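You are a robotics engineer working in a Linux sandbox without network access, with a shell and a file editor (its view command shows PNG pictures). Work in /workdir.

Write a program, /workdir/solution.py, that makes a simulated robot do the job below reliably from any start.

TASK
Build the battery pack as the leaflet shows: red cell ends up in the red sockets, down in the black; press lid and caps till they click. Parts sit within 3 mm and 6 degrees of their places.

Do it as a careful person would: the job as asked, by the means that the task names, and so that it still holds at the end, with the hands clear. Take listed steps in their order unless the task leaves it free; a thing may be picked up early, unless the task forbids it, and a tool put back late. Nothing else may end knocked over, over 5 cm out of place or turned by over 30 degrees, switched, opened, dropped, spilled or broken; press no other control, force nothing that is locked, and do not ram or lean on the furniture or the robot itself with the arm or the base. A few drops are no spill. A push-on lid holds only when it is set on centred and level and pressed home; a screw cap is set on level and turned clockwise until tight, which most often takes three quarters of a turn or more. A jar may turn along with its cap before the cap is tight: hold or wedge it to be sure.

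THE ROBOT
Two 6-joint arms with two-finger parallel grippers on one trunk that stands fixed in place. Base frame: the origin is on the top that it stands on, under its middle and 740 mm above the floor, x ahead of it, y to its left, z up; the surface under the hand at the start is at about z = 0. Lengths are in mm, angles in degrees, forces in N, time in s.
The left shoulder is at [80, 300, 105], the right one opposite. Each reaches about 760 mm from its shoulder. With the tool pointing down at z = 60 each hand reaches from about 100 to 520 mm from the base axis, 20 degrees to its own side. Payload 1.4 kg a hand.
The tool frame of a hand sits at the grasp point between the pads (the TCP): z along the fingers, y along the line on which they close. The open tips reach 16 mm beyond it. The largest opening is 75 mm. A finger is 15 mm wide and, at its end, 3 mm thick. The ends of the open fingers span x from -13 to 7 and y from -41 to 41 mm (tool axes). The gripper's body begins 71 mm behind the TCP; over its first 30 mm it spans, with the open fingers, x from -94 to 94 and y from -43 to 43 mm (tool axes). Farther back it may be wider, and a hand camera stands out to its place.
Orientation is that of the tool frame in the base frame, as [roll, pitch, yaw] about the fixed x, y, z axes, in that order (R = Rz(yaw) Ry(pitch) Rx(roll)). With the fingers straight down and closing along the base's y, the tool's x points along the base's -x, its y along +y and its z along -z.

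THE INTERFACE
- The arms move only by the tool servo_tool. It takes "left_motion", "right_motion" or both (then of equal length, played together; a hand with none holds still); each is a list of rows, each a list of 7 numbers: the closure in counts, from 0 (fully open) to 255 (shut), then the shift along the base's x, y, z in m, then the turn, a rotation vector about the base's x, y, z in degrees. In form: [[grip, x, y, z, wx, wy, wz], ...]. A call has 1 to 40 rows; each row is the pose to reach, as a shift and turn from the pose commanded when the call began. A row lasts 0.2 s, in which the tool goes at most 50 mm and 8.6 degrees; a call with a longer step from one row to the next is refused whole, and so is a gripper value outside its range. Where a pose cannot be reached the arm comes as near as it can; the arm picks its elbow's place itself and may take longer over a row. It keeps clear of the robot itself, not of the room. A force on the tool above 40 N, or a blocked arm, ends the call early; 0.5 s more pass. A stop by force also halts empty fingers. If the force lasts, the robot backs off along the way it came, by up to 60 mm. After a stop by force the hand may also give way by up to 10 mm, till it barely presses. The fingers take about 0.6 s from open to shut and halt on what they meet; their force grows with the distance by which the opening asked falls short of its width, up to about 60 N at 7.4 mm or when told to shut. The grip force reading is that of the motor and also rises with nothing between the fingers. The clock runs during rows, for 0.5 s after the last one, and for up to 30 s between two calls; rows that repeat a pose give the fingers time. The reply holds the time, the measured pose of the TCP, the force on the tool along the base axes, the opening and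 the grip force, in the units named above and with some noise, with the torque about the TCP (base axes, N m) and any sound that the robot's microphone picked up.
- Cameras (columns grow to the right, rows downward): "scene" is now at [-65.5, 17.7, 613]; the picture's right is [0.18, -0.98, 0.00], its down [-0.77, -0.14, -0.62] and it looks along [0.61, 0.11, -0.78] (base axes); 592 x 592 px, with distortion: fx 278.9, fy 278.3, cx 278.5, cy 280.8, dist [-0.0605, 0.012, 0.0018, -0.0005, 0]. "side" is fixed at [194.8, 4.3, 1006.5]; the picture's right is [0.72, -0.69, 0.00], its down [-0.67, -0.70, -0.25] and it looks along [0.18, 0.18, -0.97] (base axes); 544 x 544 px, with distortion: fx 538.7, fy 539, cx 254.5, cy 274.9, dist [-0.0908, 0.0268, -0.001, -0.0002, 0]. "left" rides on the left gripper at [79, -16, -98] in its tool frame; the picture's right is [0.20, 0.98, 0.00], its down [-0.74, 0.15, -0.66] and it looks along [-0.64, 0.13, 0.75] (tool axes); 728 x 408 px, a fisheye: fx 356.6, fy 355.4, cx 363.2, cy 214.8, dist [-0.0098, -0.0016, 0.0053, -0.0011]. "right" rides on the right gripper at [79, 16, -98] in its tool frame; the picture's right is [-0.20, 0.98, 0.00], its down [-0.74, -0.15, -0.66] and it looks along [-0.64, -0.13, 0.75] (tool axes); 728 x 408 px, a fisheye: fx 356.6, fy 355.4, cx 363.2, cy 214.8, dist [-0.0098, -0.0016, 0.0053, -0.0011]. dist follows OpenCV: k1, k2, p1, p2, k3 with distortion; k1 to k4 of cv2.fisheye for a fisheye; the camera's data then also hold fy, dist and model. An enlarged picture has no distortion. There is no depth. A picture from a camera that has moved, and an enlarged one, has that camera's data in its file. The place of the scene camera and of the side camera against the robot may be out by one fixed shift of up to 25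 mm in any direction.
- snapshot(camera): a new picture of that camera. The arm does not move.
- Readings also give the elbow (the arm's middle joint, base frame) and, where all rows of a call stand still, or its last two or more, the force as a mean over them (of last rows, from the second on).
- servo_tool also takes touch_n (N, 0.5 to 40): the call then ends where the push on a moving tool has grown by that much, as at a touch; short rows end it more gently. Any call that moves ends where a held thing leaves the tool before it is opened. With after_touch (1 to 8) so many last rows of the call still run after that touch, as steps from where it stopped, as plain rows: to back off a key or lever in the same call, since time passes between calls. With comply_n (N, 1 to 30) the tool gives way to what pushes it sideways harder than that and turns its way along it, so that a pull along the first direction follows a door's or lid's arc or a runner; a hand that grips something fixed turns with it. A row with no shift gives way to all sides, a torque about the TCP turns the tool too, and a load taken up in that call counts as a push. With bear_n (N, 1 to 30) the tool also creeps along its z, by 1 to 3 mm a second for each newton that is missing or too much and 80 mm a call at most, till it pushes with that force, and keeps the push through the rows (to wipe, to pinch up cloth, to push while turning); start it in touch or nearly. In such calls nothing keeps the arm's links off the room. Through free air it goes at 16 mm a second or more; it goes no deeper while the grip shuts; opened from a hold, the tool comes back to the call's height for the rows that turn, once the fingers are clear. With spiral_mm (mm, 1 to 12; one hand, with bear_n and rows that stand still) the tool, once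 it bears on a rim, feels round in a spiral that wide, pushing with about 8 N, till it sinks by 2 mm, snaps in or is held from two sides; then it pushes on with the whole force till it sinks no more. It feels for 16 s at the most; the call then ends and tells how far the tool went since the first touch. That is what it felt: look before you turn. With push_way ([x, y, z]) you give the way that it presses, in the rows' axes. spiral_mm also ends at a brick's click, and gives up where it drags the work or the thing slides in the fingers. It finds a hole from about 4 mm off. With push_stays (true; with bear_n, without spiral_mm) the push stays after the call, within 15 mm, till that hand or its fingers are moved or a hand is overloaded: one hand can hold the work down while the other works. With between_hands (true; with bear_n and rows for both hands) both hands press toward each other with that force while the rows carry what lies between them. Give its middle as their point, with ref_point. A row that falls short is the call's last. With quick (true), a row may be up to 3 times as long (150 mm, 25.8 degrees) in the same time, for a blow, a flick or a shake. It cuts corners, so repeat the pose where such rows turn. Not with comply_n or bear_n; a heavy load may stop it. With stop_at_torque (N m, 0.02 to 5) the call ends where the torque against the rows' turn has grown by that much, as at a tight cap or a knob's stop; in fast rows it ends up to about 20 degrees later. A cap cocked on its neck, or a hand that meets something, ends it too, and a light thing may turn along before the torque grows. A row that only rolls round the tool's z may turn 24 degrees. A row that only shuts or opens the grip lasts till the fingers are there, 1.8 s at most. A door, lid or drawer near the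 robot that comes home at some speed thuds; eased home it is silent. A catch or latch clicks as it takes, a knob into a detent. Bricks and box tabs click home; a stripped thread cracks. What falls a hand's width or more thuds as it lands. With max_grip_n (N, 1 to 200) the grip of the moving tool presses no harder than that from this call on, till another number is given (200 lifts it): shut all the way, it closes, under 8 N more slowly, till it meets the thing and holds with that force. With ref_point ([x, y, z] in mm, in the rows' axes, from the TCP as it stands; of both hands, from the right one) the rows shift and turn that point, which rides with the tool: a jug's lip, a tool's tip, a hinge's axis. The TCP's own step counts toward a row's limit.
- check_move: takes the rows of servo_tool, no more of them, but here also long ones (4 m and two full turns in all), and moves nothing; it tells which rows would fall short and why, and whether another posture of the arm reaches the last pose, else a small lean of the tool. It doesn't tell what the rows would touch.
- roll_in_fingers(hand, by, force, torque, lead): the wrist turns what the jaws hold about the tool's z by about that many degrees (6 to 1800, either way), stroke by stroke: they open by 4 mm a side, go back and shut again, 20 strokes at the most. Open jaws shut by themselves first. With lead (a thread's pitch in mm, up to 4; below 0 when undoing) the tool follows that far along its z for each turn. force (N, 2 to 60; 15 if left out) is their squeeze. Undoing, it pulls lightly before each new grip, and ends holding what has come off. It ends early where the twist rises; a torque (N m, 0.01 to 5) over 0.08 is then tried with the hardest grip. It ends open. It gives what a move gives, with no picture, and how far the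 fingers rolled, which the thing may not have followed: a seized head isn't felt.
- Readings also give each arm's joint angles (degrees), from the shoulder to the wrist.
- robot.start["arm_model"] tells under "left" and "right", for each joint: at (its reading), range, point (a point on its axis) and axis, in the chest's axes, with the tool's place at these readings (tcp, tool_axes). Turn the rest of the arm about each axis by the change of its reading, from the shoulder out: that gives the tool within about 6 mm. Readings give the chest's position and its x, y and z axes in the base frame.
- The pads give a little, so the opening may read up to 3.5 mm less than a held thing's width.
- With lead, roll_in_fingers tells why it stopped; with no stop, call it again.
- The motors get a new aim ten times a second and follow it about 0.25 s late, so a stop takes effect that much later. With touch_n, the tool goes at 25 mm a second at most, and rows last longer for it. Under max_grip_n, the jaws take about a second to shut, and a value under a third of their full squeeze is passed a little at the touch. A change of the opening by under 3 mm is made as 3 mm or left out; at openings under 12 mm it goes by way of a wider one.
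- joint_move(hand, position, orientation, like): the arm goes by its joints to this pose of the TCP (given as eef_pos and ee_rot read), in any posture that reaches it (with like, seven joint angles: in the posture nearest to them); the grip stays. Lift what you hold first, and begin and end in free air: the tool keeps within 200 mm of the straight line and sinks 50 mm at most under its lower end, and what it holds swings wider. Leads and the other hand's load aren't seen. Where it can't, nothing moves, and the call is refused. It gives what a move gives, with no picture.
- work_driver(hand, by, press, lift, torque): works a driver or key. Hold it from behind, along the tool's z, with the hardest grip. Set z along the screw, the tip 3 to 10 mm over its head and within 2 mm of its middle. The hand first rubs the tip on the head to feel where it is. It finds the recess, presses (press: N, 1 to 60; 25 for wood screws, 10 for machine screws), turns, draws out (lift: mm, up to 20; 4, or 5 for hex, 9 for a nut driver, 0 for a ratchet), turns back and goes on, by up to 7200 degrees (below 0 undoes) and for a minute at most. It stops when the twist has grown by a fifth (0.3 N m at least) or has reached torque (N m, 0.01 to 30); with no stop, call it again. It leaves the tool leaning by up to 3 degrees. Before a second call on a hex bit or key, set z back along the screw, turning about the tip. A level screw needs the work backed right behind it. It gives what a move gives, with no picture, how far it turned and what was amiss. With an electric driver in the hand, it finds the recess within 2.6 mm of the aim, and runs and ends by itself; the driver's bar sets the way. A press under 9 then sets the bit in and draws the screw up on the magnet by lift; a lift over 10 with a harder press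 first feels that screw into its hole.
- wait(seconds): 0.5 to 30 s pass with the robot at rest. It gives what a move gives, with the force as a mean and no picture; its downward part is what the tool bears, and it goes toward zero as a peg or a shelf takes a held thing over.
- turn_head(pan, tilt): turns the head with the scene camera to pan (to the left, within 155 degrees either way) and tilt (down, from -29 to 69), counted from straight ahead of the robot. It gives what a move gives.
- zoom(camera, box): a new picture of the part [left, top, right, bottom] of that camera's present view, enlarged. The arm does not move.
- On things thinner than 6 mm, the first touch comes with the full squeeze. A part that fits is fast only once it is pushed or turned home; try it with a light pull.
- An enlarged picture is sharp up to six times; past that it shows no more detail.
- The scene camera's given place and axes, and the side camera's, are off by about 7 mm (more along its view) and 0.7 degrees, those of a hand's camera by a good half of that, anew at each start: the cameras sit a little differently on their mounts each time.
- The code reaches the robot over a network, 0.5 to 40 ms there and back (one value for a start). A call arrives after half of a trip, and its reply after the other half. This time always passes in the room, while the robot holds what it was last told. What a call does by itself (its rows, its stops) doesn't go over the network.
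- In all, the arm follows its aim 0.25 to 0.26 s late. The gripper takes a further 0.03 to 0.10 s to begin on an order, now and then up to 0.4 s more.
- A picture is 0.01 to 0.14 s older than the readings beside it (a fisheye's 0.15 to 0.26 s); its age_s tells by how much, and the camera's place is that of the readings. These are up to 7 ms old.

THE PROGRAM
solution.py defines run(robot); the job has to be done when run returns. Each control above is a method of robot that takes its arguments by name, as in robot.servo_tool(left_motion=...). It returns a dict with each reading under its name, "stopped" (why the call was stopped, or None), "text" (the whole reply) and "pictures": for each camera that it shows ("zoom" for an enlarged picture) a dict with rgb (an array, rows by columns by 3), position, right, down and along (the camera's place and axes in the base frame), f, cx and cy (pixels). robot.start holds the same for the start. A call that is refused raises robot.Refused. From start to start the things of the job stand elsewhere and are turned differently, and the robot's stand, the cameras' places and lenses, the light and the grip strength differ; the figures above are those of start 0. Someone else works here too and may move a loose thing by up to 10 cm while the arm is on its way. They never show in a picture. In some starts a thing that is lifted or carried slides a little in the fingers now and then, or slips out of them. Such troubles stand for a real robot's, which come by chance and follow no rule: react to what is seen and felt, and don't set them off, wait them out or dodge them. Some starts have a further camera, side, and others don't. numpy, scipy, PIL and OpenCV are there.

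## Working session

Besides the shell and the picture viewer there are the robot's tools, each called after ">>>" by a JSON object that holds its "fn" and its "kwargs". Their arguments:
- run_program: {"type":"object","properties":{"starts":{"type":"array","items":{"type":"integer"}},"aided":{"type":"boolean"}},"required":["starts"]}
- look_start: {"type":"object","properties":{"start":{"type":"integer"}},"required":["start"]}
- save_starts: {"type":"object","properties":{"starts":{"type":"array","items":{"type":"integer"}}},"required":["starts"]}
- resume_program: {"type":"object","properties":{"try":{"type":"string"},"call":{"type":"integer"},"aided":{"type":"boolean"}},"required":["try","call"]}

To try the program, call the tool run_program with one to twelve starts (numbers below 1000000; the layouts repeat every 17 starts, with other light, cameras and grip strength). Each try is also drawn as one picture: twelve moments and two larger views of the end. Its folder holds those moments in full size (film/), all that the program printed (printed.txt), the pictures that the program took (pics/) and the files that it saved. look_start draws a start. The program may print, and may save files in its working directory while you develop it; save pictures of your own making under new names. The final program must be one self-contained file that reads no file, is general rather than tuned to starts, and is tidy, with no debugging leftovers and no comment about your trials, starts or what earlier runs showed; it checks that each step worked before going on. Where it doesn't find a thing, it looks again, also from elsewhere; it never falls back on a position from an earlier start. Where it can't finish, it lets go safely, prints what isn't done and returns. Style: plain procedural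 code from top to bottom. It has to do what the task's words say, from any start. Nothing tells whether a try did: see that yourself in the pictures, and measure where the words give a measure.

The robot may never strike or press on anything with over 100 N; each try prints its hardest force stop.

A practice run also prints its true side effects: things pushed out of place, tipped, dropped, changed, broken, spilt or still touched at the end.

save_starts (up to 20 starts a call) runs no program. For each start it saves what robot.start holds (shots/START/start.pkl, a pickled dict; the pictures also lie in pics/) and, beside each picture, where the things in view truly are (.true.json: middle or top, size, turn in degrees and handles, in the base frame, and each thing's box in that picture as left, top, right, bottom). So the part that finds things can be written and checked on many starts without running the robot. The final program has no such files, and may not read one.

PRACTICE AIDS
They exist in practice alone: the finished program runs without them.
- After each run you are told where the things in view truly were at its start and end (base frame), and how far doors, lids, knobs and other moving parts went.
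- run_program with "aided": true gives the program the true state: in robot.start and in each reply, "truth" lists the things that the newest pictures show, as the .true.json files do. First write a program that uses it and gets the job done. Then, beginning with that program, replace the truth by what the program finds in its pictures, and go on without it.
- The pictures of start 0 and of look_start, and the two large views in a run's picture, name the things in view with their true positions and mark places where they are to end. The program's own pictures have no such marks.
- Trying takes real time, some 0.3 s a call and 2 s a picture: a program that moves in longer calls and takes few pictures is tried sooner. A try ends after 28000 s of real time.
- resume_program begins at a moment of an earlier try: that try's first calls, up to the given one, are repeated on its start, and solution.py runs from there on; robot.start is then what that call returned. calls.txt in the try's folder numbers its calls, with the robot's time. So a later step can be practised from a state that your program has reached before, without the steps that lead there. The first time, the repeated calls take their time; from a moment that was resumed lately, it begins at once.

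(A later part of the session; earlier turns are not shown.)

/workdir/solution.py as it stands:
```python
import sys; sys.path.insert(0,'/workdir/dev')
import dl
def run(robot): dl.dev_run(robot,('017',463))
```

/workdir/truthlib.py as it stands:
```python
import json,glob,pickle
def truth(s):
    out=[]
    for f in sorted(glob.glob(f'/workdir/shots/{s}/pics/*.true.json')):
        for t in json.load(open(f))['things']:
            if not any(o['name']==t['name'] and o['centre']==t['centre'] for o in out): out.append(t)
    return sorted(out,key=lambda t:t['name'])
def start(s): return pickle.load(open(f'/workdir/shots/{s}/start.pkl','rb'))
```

View /workdir/runs/019_start0/film.png

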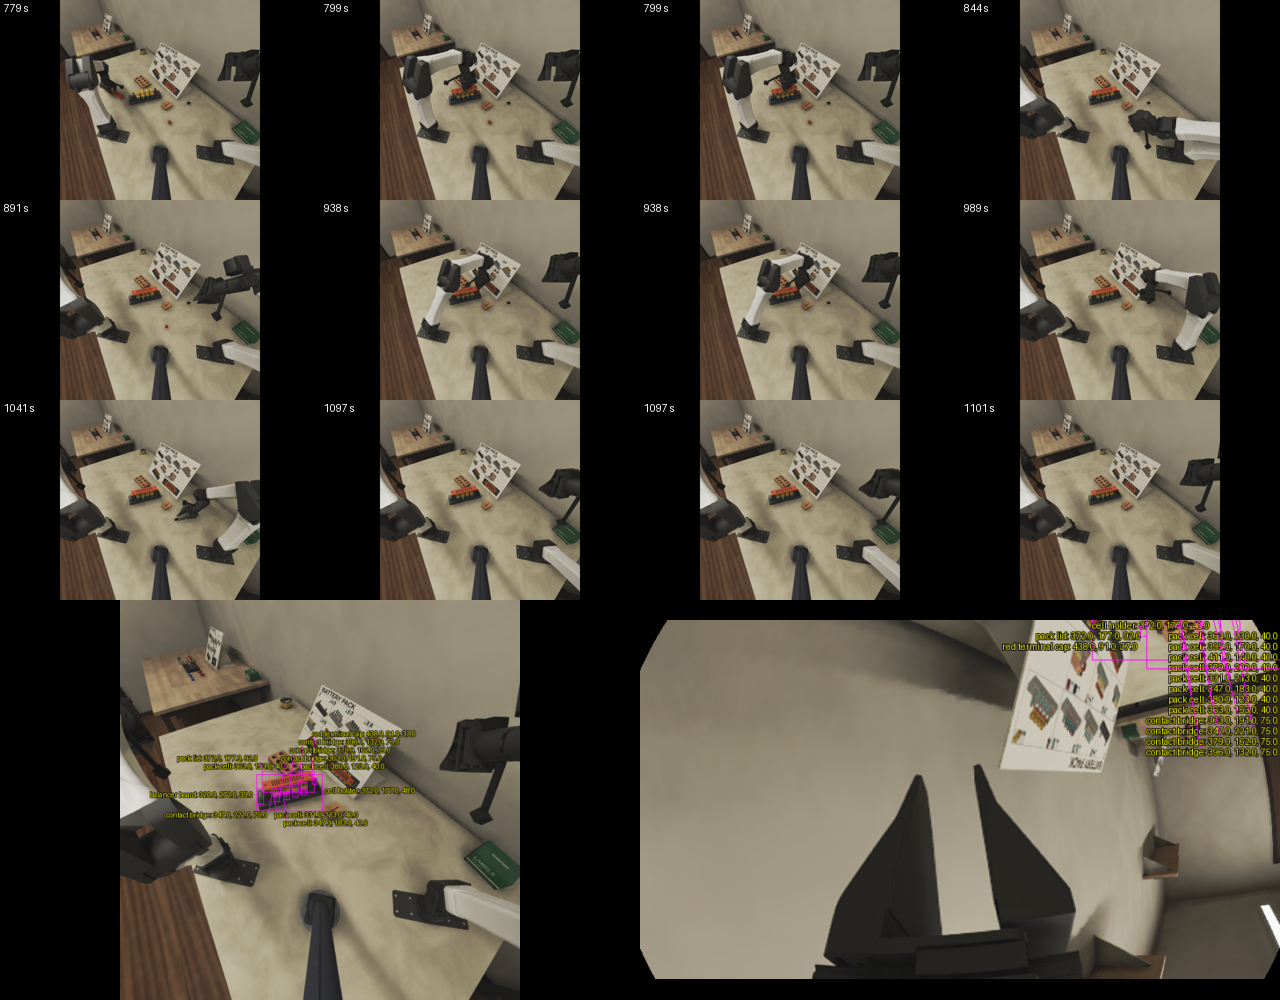

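```bash
cd /workdir; ls; ls dev; wc -l dev/p*.py; cat dev/dl.py; cat dev/res.sh; cat dev/p0_base.py dev/p1_kin.py
```

```text
__pycache__
dev
pics
runs
shots
solution.py
start0
truthlib.py
__pycache__
cal17.pkl
crop.py
dl.py
ed.py
p0_base.py
p1_kin.py
p2_shapes.py
p3_fit.py
p4_belief.py
p5_look.py
p6_find.py
p7_room.py
p8_plan.py
p9_move.py
pA_watch.py
pB_job.py
replay.py
res.sh
show.py
t1.py
t10.py
t11.py
t12.py
t13.py
t14.py
t15.py
t16.py
t17.py
t2.py
t3.py
t4.py
t5.py
t6.py
t7.py
t8.py
t9.py
tr.sh
  127 dev/p0_base.py
   75 dev/p1_kin.py
  175 dev/p2_shapes.py
  229 dev/p3_fit.py
  180 dev/p4_belief.py
   66 dev/p5_look.py
  233 dev/p6_find.py
  184 dev/p7_room.py
  186 dev/p8_plan.py
  139 dev/p9_move.py
  189 dev/pA_watch.py
  191 dev/pB_job.py
 1974 total
# development helpers
import json,glob,pickle,sys,os
sys.path.insert(0,'/workdir/dev'); sys.path.insert(0,'/workdir')
from p0_base import *
for _f in sorted(glob.glob("/workdir/dev/p[1-9A-Z]_*.py")): exec(compile(open(_f).read(),_f,"exec"))
from truthlib import truth,start
np.set_printoptions(precision=2,suppress=True,linewidth=170)
def loadpic(f):
    f=f.replace('.png','').replace('.json','')
    p=json.load(open(f+'.json')); p={k:(np.array(v) if isinstance(v,list) else v) for k,v in p.items()}
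    p['rgb']=cv2.imread(f+'.png')[:,:,::-1].copy(); return p
def rectify(pic,CT,xr,yr,z,s):
    xs=np.arange(xr[0],xr[1],1/s); ys=np.arange(yr[1],yr[0],-1/s)
    X,Y=np.meshgrid(xs,ys); P=np.stack([X,Y,np.full_like(X,z)],-1)
    uv=project(pic,apply(CT,P)).astype(np.float32)
    return cv2.remap(pic['rgb'],uv[...,0],uv[...,1],cv2.INTER_CUBIC)
def save(f,im): cv2.imwrite(f,np.ascontiguousarray(im[:,:,::-1]))
def grid(ims,n):
    h=max(i.shape[0] for i in ims); w=max(i.shape[1] for i in ims)
    ims=[np.pad(i,((0,h-i.shape[0]),(0,w-i.shape[1]),(0,0))) for i in ims]
    while len(ims)%n: ims.append(np.zeros_like(ims[0]))
    return np.vstack([np.hstack(ims[i:i+n]) for i in range(0,len(ims),n)])
def gamma(im,g=0.6): return (255*(im/255.)**g).astype(np.uint8)
def tool(az,tilt,roll,p):
    # tool pointing down, leaned by tilt toward azimuth az, rolled
    return shift(*p)@turn(EZ,az)@turn(EY,180-tilt)@turn(EZ,roll)
def rows_to(A,B,grip,n=None,step=25,rs=6,hold=0):
    d,a=gap(A,B); n=n or max(1,int(np.ceil(max(d/step,a/rs))))
    out=[]
    for i in range(1,n+1):
        T=blend(A,B,i/n); out.append([grip,*((T[:3,3]-A[:3,3])/1000),*rotvec(T[:3,:3]@A[:3,:3].T)])
    return [[float(v) for v in r] for r in out+[out[-1]]*hold]

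def overlay(pic,C,scene,movers,res=None,s=1,im=None):
    if im is None:
        im=gamma(pic['rgb']); im=cv2.resize(im,None,fx=s,fy=s,interpolation=cv2.INTER_CUBIC) if s!=1 else im.copy()
    if res is None:
        e=visible_edges(pic,C,scene,movers,2000)
        if e is None: return im
        px=e['px']; col=[(0,255,255)]*len(px)
    else:
        px=project(pic,apply(inv(C)@res['move'],res['edges']['P0'])) if 'P0' in res['edges'] else res['edges']['px']
        col=[(0,255,0) if f>0.3 else (255,0,255) for f in res['found']]
    for u,c in zip(px,col):
        x,y=np.round((u+0.5)*s-0.5).astype(int); im[max(y,0):y+1+(s>1),max(x,0):x+1+(s>1)]=c
    return im
from scipy.spatial import cKDTree
def shapefit(build,par,views,free,iters=4,cov=np.diag([3,3,3,2,2,2.])**2,reach=(5,4,3,2.5,2.5,2.5),sig=3.0):
    """views: dicts with pic, C, T, others (list), arg (passed to build)"""
    par=dict(par); p0=dict(par)
    for it in range(iters):
        cache={}
        Hs=np.eye(len(free))/sig**2; g=np.array([p0[k]-par[k] for k in free])/sig**2; sh=[];rms=[]
        for v in views:
            a=v.get('arg')
            if a not in cache:
                S=build(par,a); D=[]
                for k in free:
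                    S2=build({**par,k:par[k]+0.02},a)
                    key=lambda e:np.c_[e[:,:3],np.abs(e[:,3:6]),e[:,6:9]+e[:,9:12]]
                    j=cKDTree(key(S2['edges'])).query(key(S['edges']))[1]
                    d=(S2['edges'][j,:3]-S['edges'][:,:3]); d-=S['edges'][:,3:6]*np.sum(d*S['edges'][:,3:6],1)[:,None]
                    d[np.linalg.norm(d,axis=1)>0.1]=0
                    D.append(d/0.02)
                cache[a]=(S,np.stack(D,-1),cKDTree(S['edges'][:,:3]))
            S,D,tree=cache[a]; pic,C=v['pic'],v['C']; cv=v.get('cov',cov)
            v.setdefault('T0',v['T'])
            r=fit(pic,C,[(S,v['T'])]+v.get('others',[]),[0],v['T'],cv,search=it==0)
            if r is None: continue
            v['T']=T=r['move']@v['T']; v['res']=r
            e=visible_edges(pic,C,[(S,T)]+v.get('others',[]),[0],900)
            if e is None or r['share']<0.3: continue
            off,tr,unk=find_edges(pic,e,e['px'],reach[it])
            J=pixel_slopes(pic,C,T,e['P']); A=np.einsum('ni,nij->nj',e['n'],J)
            B=np.einsum('nj,njk->nk',A[:,:3],D[tree.query(apply(inv(T),e['P']))[1]])
            w=tr*np.where(unk,0.4,1)/(1+(off/(0.6*reach[it]))**2)**2*0.5
            K=np.linalg.inv(cv); AA=A.T@(A*w[:,None])+K; AB=A.T@(B*w[:,None]); ga=A.T@(w*off)-K@untwist(inv(v['T0'])@T)
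            Hs+=B.T@(B*w[:,None])-AB.T@np.linalg.solve(AA,AB); g+=B.T@(w*off)-AB.T@np.linalg.solve(AA,ga)
            sh.append(r['share']); rms.append(np.sqrt(np.sum(w*off**2)/w.sum()))
        d=np.linalg.solve(Hs,g)
        for k,x in zip(free,d): par[k]+=x
        print(it,len(sh),'share',np.round(np.mean(sh),3),'rms',np.round(np.mean(rms),3))
    print({k:f'{par[k]:.2f}±{s:.2f}' for k,s in zip(free,np.sqrt(np.diag(np.linalg.inv(Hs))))})
    return par
def bench(s):
    cs=[t for t in truth(s%17) if t['name']=='pack cell' and t['tilt']==180]
    c=np.mean([t['centre'] for t in cs],0); return flat(c[0],c[1],cs[0]['yaw'])
KIND={'cell holder':'holder','pack cell':'cell','contact bridge':'bridge','balancer board':'board','pack lid':'lid','red terminal cap':'red_cap'}
def true_pose(t):
    k=KIND[t['name']]; c=np.array(t['centre'],float); R=turn(EZ,t['yaw'])
    if k=='cell': return k,shift(c[0],c[1],c[2]-0.5)@R@turn(EX,t['tilt'])
    if k in('holder','bridge','lid'): return k,shift(c[0],c[1],t['foot_top_z'][0])@R
    if k=='board': return k,shift(*c)@R@turn(EY,90)@shift(0,0,-28)
    return k,shift(*c)@R@turn(EX,90)
def reset():
    THINGS.clear(); ERROR.clear(); NOW.clear(); BELIEF.update(cov=np.zeros((0,0)),rows={})
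def survey_log(s):
    L=pickle.load(open(glob.glob(f'/workdir/runs/0[01][019]_start{s}/log.pkl')[0],'rb'))
    for p in [L['wide']]+L['tiles']+L['near']: p['camera']='scene'
    return L
def load_cal(s):
    c=pickle.load(open('/workdir/dev/cal17.pkl','rb'))[s]
    reset(); L=survey_log(s); begin(L['start']); ERROR['scene']=c['err']
    for k,T in c['things']: add_thing(k,T,variances(.3,.3,.15,.15,.15,.3))
    b=bench(s); add_thing('rack',b,variances(1,1,.15,.15,.15,1))
    for p in [L['wide']]+L['tiles']+L['near']: develop(p,c['white'])
    return L
def best_pic(pics,P):
    return min(pics,key=lambda p:np.linalg.norm(project(p,apply(inv(eye_of(p)),P))-296))
TRACE=[None]
LOG=[]   # recorded calls
SNAP=[]  # (call number, pic meta, belief) for drawing
def truth_errors():
    tr=next((r['truth'] for _,_,r in LOG[::-1] if 'truth' in r),None)
    return tr
VIEWS={}
STATES={}
KEPT=('NOW','THINGS','ASIDE','ERROR','ARMS','BELIEF','BARE','WHITES','MEMORY')
def trace(*a,pic=None,seen=None,state=False,view=None,keep=False):
    if keep:
        NOW.pop('pictures',None); [MEMORY.pop(h,None) for h in HANDS]
        STATES[len(LOG)]=pickle.dumps({**{k:globals()[k] for k in KEPT if k in globals()},'head':ROBOT['head']}); return
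    if pic is not None: pic['n']=len(LOG)
    if view is not None:
        VIEWS[view['n']]=dict(meta={k:v for k,v in view.items() if k not in('rgb','fine','colours')},C=eye_of(view),things=[(t['name'],t['kind'],place_of(t)) for t in THINGS],
            links={h:true_links(h) for h in HANDS},jaws={h:NOW[h+'_grip_width'] for h in HANDS})
        return
    if TRACE[0] is None: return
    print('[%d]'%len(LOG),*a,file=TRACE[0],flush=True)
    if state and truth_errors():
        out=[]; d0=0
        for t in truth_errors():
            if t['name'] not in KIND: continue
            k=KIND[t['name']]; c=[x for x in THINGS if x['kind']==k]
            if not c: out.append(k+' none'); continue
            P=[apply(place_of(x),SHAPES[k]['middle']) for x in c]; i=np.argmin(np.linalg.norm(np.array(P)-t['centre'],axis=1))
            d=P[i]-t['centre']
            if k=='holder': d0=d*[1,1,0]
            if c[i]['name'] in [x for x in a if isinstance(x,str)] or np.linalg.norm(d-d0)>7: out.append(f"{c[i]['name']} err {(d-d0).round(1)} true {t['centre']} tilt {t['tilt']}")
        print('    TRUTH',' | '.join(out),file=TRACE[0],flush=True)
class Recorder:
    def __init__(s,robot): s.robot=robot; s.start=robot.start; s.Refused=robot.Refused
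    def __getattr__(s,name):
        def f(**k):
            r=getattr(s.robot,name)(**k)
            LOG.append((name,k,{**r,'pictures':{c:{a:b for a,b in p.items() if a!='rgb'} for c,p in r.get('pictures',{}).items()}}))
            return r
        return f
class Replay:
    def __init__(s,d,end=10**9):
        s.d=d; s.start,s.log=pickle.load(open(d+'/log.pkl','rb'))[:2]; s.end=end; LOG.clear()
    class Refused(Exception): pass
    def __getattr__(s,name):
        def f(**k):
            i=len(LOG)
            if i>=min(s.end,len(s.log)): raise StopIteration
            n,k0,r=s.log[i]; assert n==name,(i,n,name); LOG.append(s.log[i])
            return {**r,'pictures':{c:{**p,'rgb':logpic(s.d,i+1)} for c,p in r['pictures'].items()}}
        return f
_PICS={}
def logpic(d,n):
    if d not in _PICS:
        log=pickle.load(open(d+'/log.pkl','rb'))[1]
        fs=sorted([f for f in glob.glob(d+'/pics/*.png') if not os.path.basename(f).startswith('000_')],key=lambda f:int(os.path.basename(f).split('_')[0]))
        ns=[i+1 for i,(c,k,r) in enumerate(log) if r['pictures']]
        _PICS[d]=dict(zip(ns,fs[len(fs)-len(ns):]))
    return cv2.imread(_PICS[d][n])[:,:,::-1].copy()
def restore(d,n):
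    S=pickle.loads(pickle.load(open(d+'/log.pkl','rb'))[3][n]); ROBOT['head']=S.pop('head')
    for k,v in S.items():
        g=globals()[k]
        if isinstance(g,dict): g.clear(); g.update(v)
        else: g[:]=v
def dev_run(robot,resume=None):
    import time,traceback
    TRACE[0]=open('trace.txt','w'); t0=time.time()
    try:
        if resume:
            restore(rundir(resume[0]),resume[1]); ROBOT['robot']=Recorder(robot); LOG.extend([('none',{},{'pictures':{}})]*resume[1]); work()
        else: run(Recorder(robot))
    except Exception: print(traceback.format_exc()[-700:])
    pickle.dump((robot.start,LOG,VIEWS,STATES),open('log.pkl','wb'))
    print('calls',len(LOG),'real',round(time.time()-t0),'clock',NOW.get('clock'))


def rundir(r): return sorted(glob.glob('/workdir/runs/'+r+'*'))[0]
def load_view(d,n,V=None):
    V=V or pickle.load(open(d+'/log.pkl','rb'))[2]; v=V[n]
    pic=dict(v['meta'],rgb=logpic(d,n)); develop(pic,pic['white'])
    scene=[(SHAPES[k],T) for _,k,T in v['things']]+[(fingers_shape(max(v['jaws'][h],0)),v['links'][h][3]) for h in HANDS]+[p for h in HANDS for p in zip(LINKS[h],v['links'][h])]
    return pic,v['C'],scene,[t[0] for t in v['things']]
#!/bin/bash
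# res.sh [run call] : write the dev solution.py
if [ -n "$1" ]; then R=",('$1',$2)"; fi
cat > /workdir/solution.py <<F
import sys; sys.path.insert(0,'/workdir/dev')
import dl
def run(robot): dl.dev_run(robot$R)
F
import numpy as np
import cv2
from scipy.spatial import ConvexHull
from scipy.spatial.transform import Rotation

EX, EY, EZ = np.eye(3)


# ---------------------------------------------------------------- poses (4 x 4, mm)

def unit(v):
    v = np.asarray(v, float)
    return v / np.maximum(np.linalg.norm(v, axis=-1, keepdims=True), 1e-12)


def pose(R=None, p=(0, 0, 0)):
    T = np.eye(4)
    if R is not None:
        T[:3, :3] = R
    T[:3, 3] = p
    return T


def shift(x, y, z):
    return pose(None, (x, y, z))


def turn(axis, degrees):
    return pose(Rotation.from_rotvec(unit(axis) * np.radians(degrees)).as_matrix())


def flat(x, y, yaw, z=0.0):
    return shift(x, y, z) @ turn(EZ, yaw)


def inv(T):
    return np.linalg.inv(T)


def apply(T, points):
    return np.asarray(points, float) @ T[:3, :3].T + T[:3, 3]


def rotvec(R):
    return Rotation.from_matrix(R[..., :3, :3]).as_rotvec(degrees=True)


def twist(v):
    """Pose from a shift (mm) and a rotation vector (degrees)."""
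    return pose(Rotation.from_rotvec(v[3:], degrees=True).as_matrix(), v[:3])


def untwist(T):
    return np.r_[T[:3, 3], rotvec(T)]


def gap(A, B):
    """Distance and angle between two poses."""
    return np.linalg.norm(A[:3, 3] - B[:3, 3]), np.linalg.norm(rotvec(A[:3, :3] @ B[:3, :3].T))


def yaw_of(T):
    return np.degrees(np.arctan2(T[1, 0], T[0, 0]))


def angle(a, b):
    return np.degrees(np.arccos(np.clip(np.sum(unit(a) * unit(b), axis=-1), -1, 1)))


def wrap(a, period=360.0):
    return (a + period / 2) % period - period / 2


def blend(A, B, t):
    R = Rotation.from_rotvec(t * rotvec(B[:3, :3] @ A[:3, :3].T), degrees=True).as_matrix() @ A[:3, :3]
    return pose(R, A[:3, 3] + t * (B[:3, 3] - A[:3, 3]))


# ---------------------------------------------------------------- cameras

def camera_pose(pic):
    U, _, Vt = np.linalg.svd(np.c_[pic["right"], pic["down"], pic["along"]])
    return pose(U @ Vt, pic["position"])


def project(pic, P):
    """Pixels of points that are given in the camera's frame."""
    x, y, z = P[..., 0], P[..., 1], P[..., 2]
    k = pic.get("dist")
    if pic.get("model") == "fisheye":
        r = np.maximum(np.hypot(x, y), 1e-9)
        t = np.minimum(np.arctan2(r, z), 1.6)
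        t2 = t * t
        s = t * (1 + t2 * (k[0] + t2 * (k[1] + t2 * (k[2] + t2 * k[3])))) / r
        u, v = x * s, y * s
    else:
        z = np.maximum(z, 1e-3)
        u, v = np.clip(x / z, -50, 50), np.clip(y / z, -50, 50)
        if k is not None:
            r2 = np.minimum(u * u + v * v, 4.0)
            s = 1 + r2 * (k[0] + r2 * (k[1] + r2 * k[4]))
            u, v = (u * s + 2 * k[2] * u * v + k[3] * (r2 + 2 * u * u),
                    v * s + k[2] * (r2 + 2 * v * v) + 2 * k[3] * u * v)
    return np.stack([pic["f"] * u + pic["cx"], pic.get("fy", pic["f"]) * v + pic["cy"]], -1)


def rays(pic, pixels):
    """Unit directions, in the camera's frame, of the given pixels."""
    pixels = np.asarray(pixels, float).reshape(-1, 1, 2)
    K = np.array([[pic["f"], 0, pic["cx"]], [0, pic.get("fy", pic["f"]), pic["cy"]], [0, 0, 1]])
    if pic.get("model") == "fisheye":
        uv = (pixels[:, 0] - K[:2, 2]) / K[[0, 1], [0, 1]]
        d = np.maximum(np.linalg.norm(uv, axis=1), 1e-9)
        t, k = d.copy(), pic["dist"]
        for _ in range(6):
            t2 = t * t
            t = d / (1 + t2 * (k[0] + t2 * (k[1] + t2 * (k[2] + t2 * k[3]))))
        return np.c_[uv * (np.sin(t) / d)[:, None], np.cos(t)]
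    uv = cv2.undistortPoints(pixels, K, np.asarray(pic.get("dist", np.zeros(5)), float))[:, 0]
    return unit(np.c_[uv, np.ones(len(uv))])


def on_level(pic, C, pixels, z):
    """Where pixels of a camera at pose C meet the level z."""
    d = rays(pic, pixels) @ C[:3, :3].T
    return C[:3, 3] + d * ((z - C[2, 3]) / np.minimum(d[:, 2], -1e-3))[:, None]


# ---------------------------------------------------------------- the arms' kinematics
# Joints as used here: swing, shoulder, elbow, wrist pitch, wrist yaw, roll; alike for both arms.

HANDS = ("left", "right")
FOOT = {"left": np.array([60.0, 300.0, 105.0]), "right": np.array([60.0, -300.0, 105.0])}
SIGN = {"left": -1.0, "right": 1.0}
SHOULDER_OUT, UPPER_ARM, FOREARM, FOREARM_UP, WRIST = 20.0, 264.0, 245.0, 60.0, 73.95
TCP_AT = np.array([44.0, 0.0, 166.3])
LIMITS = {"left": np.array([[-173, -88, 2, -88, -88, -118], [148, 118, 175, 88, 88, 118]], float),
          "right": np.array([[-148, -88, 2, -88, -88, -118], [173, 118, 175, 88, 88, 118]], float)}


def joints_of(hand, reading):
    q, s = reading[hand + "_joint angles"], SIGN[hand]
    return np.array([s * q[0], q[1], q[3], q[4], s * (q[5] - 90), s * q[6]])


def pose_of(hand, reading):
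    return pose(Rotation.from_euler("xyz", reading[hand + "_ee_rot"], degrees=True).as_matrix(),
                reading[hand + "_eef_pos"])


def spin(axis, degrees):
    a = np.radians(degrees)
    R = np.zeros(np.shape(a) + (3, 3))
    i, j = (axis + 1) % 3, (axis + 2) % 3
    R[..., axis, axis] = 1
    R[..., i, i] = R[..., j, j] = np.cos(a)
    R[..., j, i] = np.sin(a)
    R[..., i, j] = -R[..., j, i]
    return R


def links(hand, q):
    """Frames of upper arm, forearm, wrist and tool, for one or many postures."""
    q = np.asarray(q, float)
    F = np.zeros(q.shape[:-1] + (4, 4, 4))
    F[..., 3, 3] = 1
    R = spin(2, q[..., 0])
    p = FOOT[hand] + R[..., 0] * SHOULDER_OUT
    for i, step in enumerate(([0, 0, UPPER_ARM], [-FOREARM_UP, 0, FOREARM], [0, 0, WRIST])):
        R = R @ spin(1, q[..., i + 1])
        F[..., i, :3, :3], F[..., i, :3, 3] = R, p
        p = p + R @ np.array(step, float)
    R = R @ spin(0, q[..., 4]) @ spin(2, q[..., 5])
    F[..., 3, :3, :3], F[..., 3, :3, 3] = R, p + R @ TCP_AT
    return F


def forward(hand, q):
    return links(hand, q)[..., 3, :, :]


def backward(hand, T, offsets=np.zeros(6)):
    """Postures for one or many tool poses, and the degrees left to the nearest limit (below 0: out of reach)."""
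    R = T[..., :3, :3]
    w = T[..., :3, 3] - R @ TCP_AT - FOOT[hand]
    swing = np.degrees(np.arctan2(w[..., 1], w[..., 0]))
    M = spin(2, -swing) @ R
    yaw = np.degrees(np.arcsin(np.clip(-M[..., 1, 2], -1, 1)))
    roll = np.degrees(np.arctan2(M[..., 1, 0], M[..., 1, 1]))
    pitch = np.arctan2(M[..., 0, 2], M[..., 2, 2])
    x = np.hypot(w[..., 0], w[..., 1]) - SHOULDER_OUT - WRIST * np.sin(pitch)
    z = w[..., 2] - WRIST * np.cos(pitch)
    fore = np.hypot(FOREARM, FOREARM_UP)
    c = (x * x + z * z - UPPER_ARM ** 2 - fore ** 2) / (2 * UPPER_ARM * fore)
    bend = np.arccos(np.clip(c, -1, 1))
    shoulder = np.degrees(np.arctan2(x, z) - np.arctan2(fore * np.sin(bend), UPPER_ARM + fore * np.cos(bend)))
    elbow = np.degrees(bend + np.arctan2(FOREARM_UP, FOREARM))
    q = np.stack([swing, shoulder, elbow, wrap(np.degrees(pitch) - shoulder - elbow), yaw, roll], -1) - offsets
    room = np.minimum(q - LIMITS[hand][0], LIMITS[hand][1] - q).min(-1)
    room = np.minimum(room, np.where(c > 1, -10 - 100 * (c - 1), (np.degrees(bend) - max(offsets[2], 0) - 10) / 2))
    return q, np.minimum(room, (np.hypot(w[..., 0], w[..., 1]) - 30) / 4)
```

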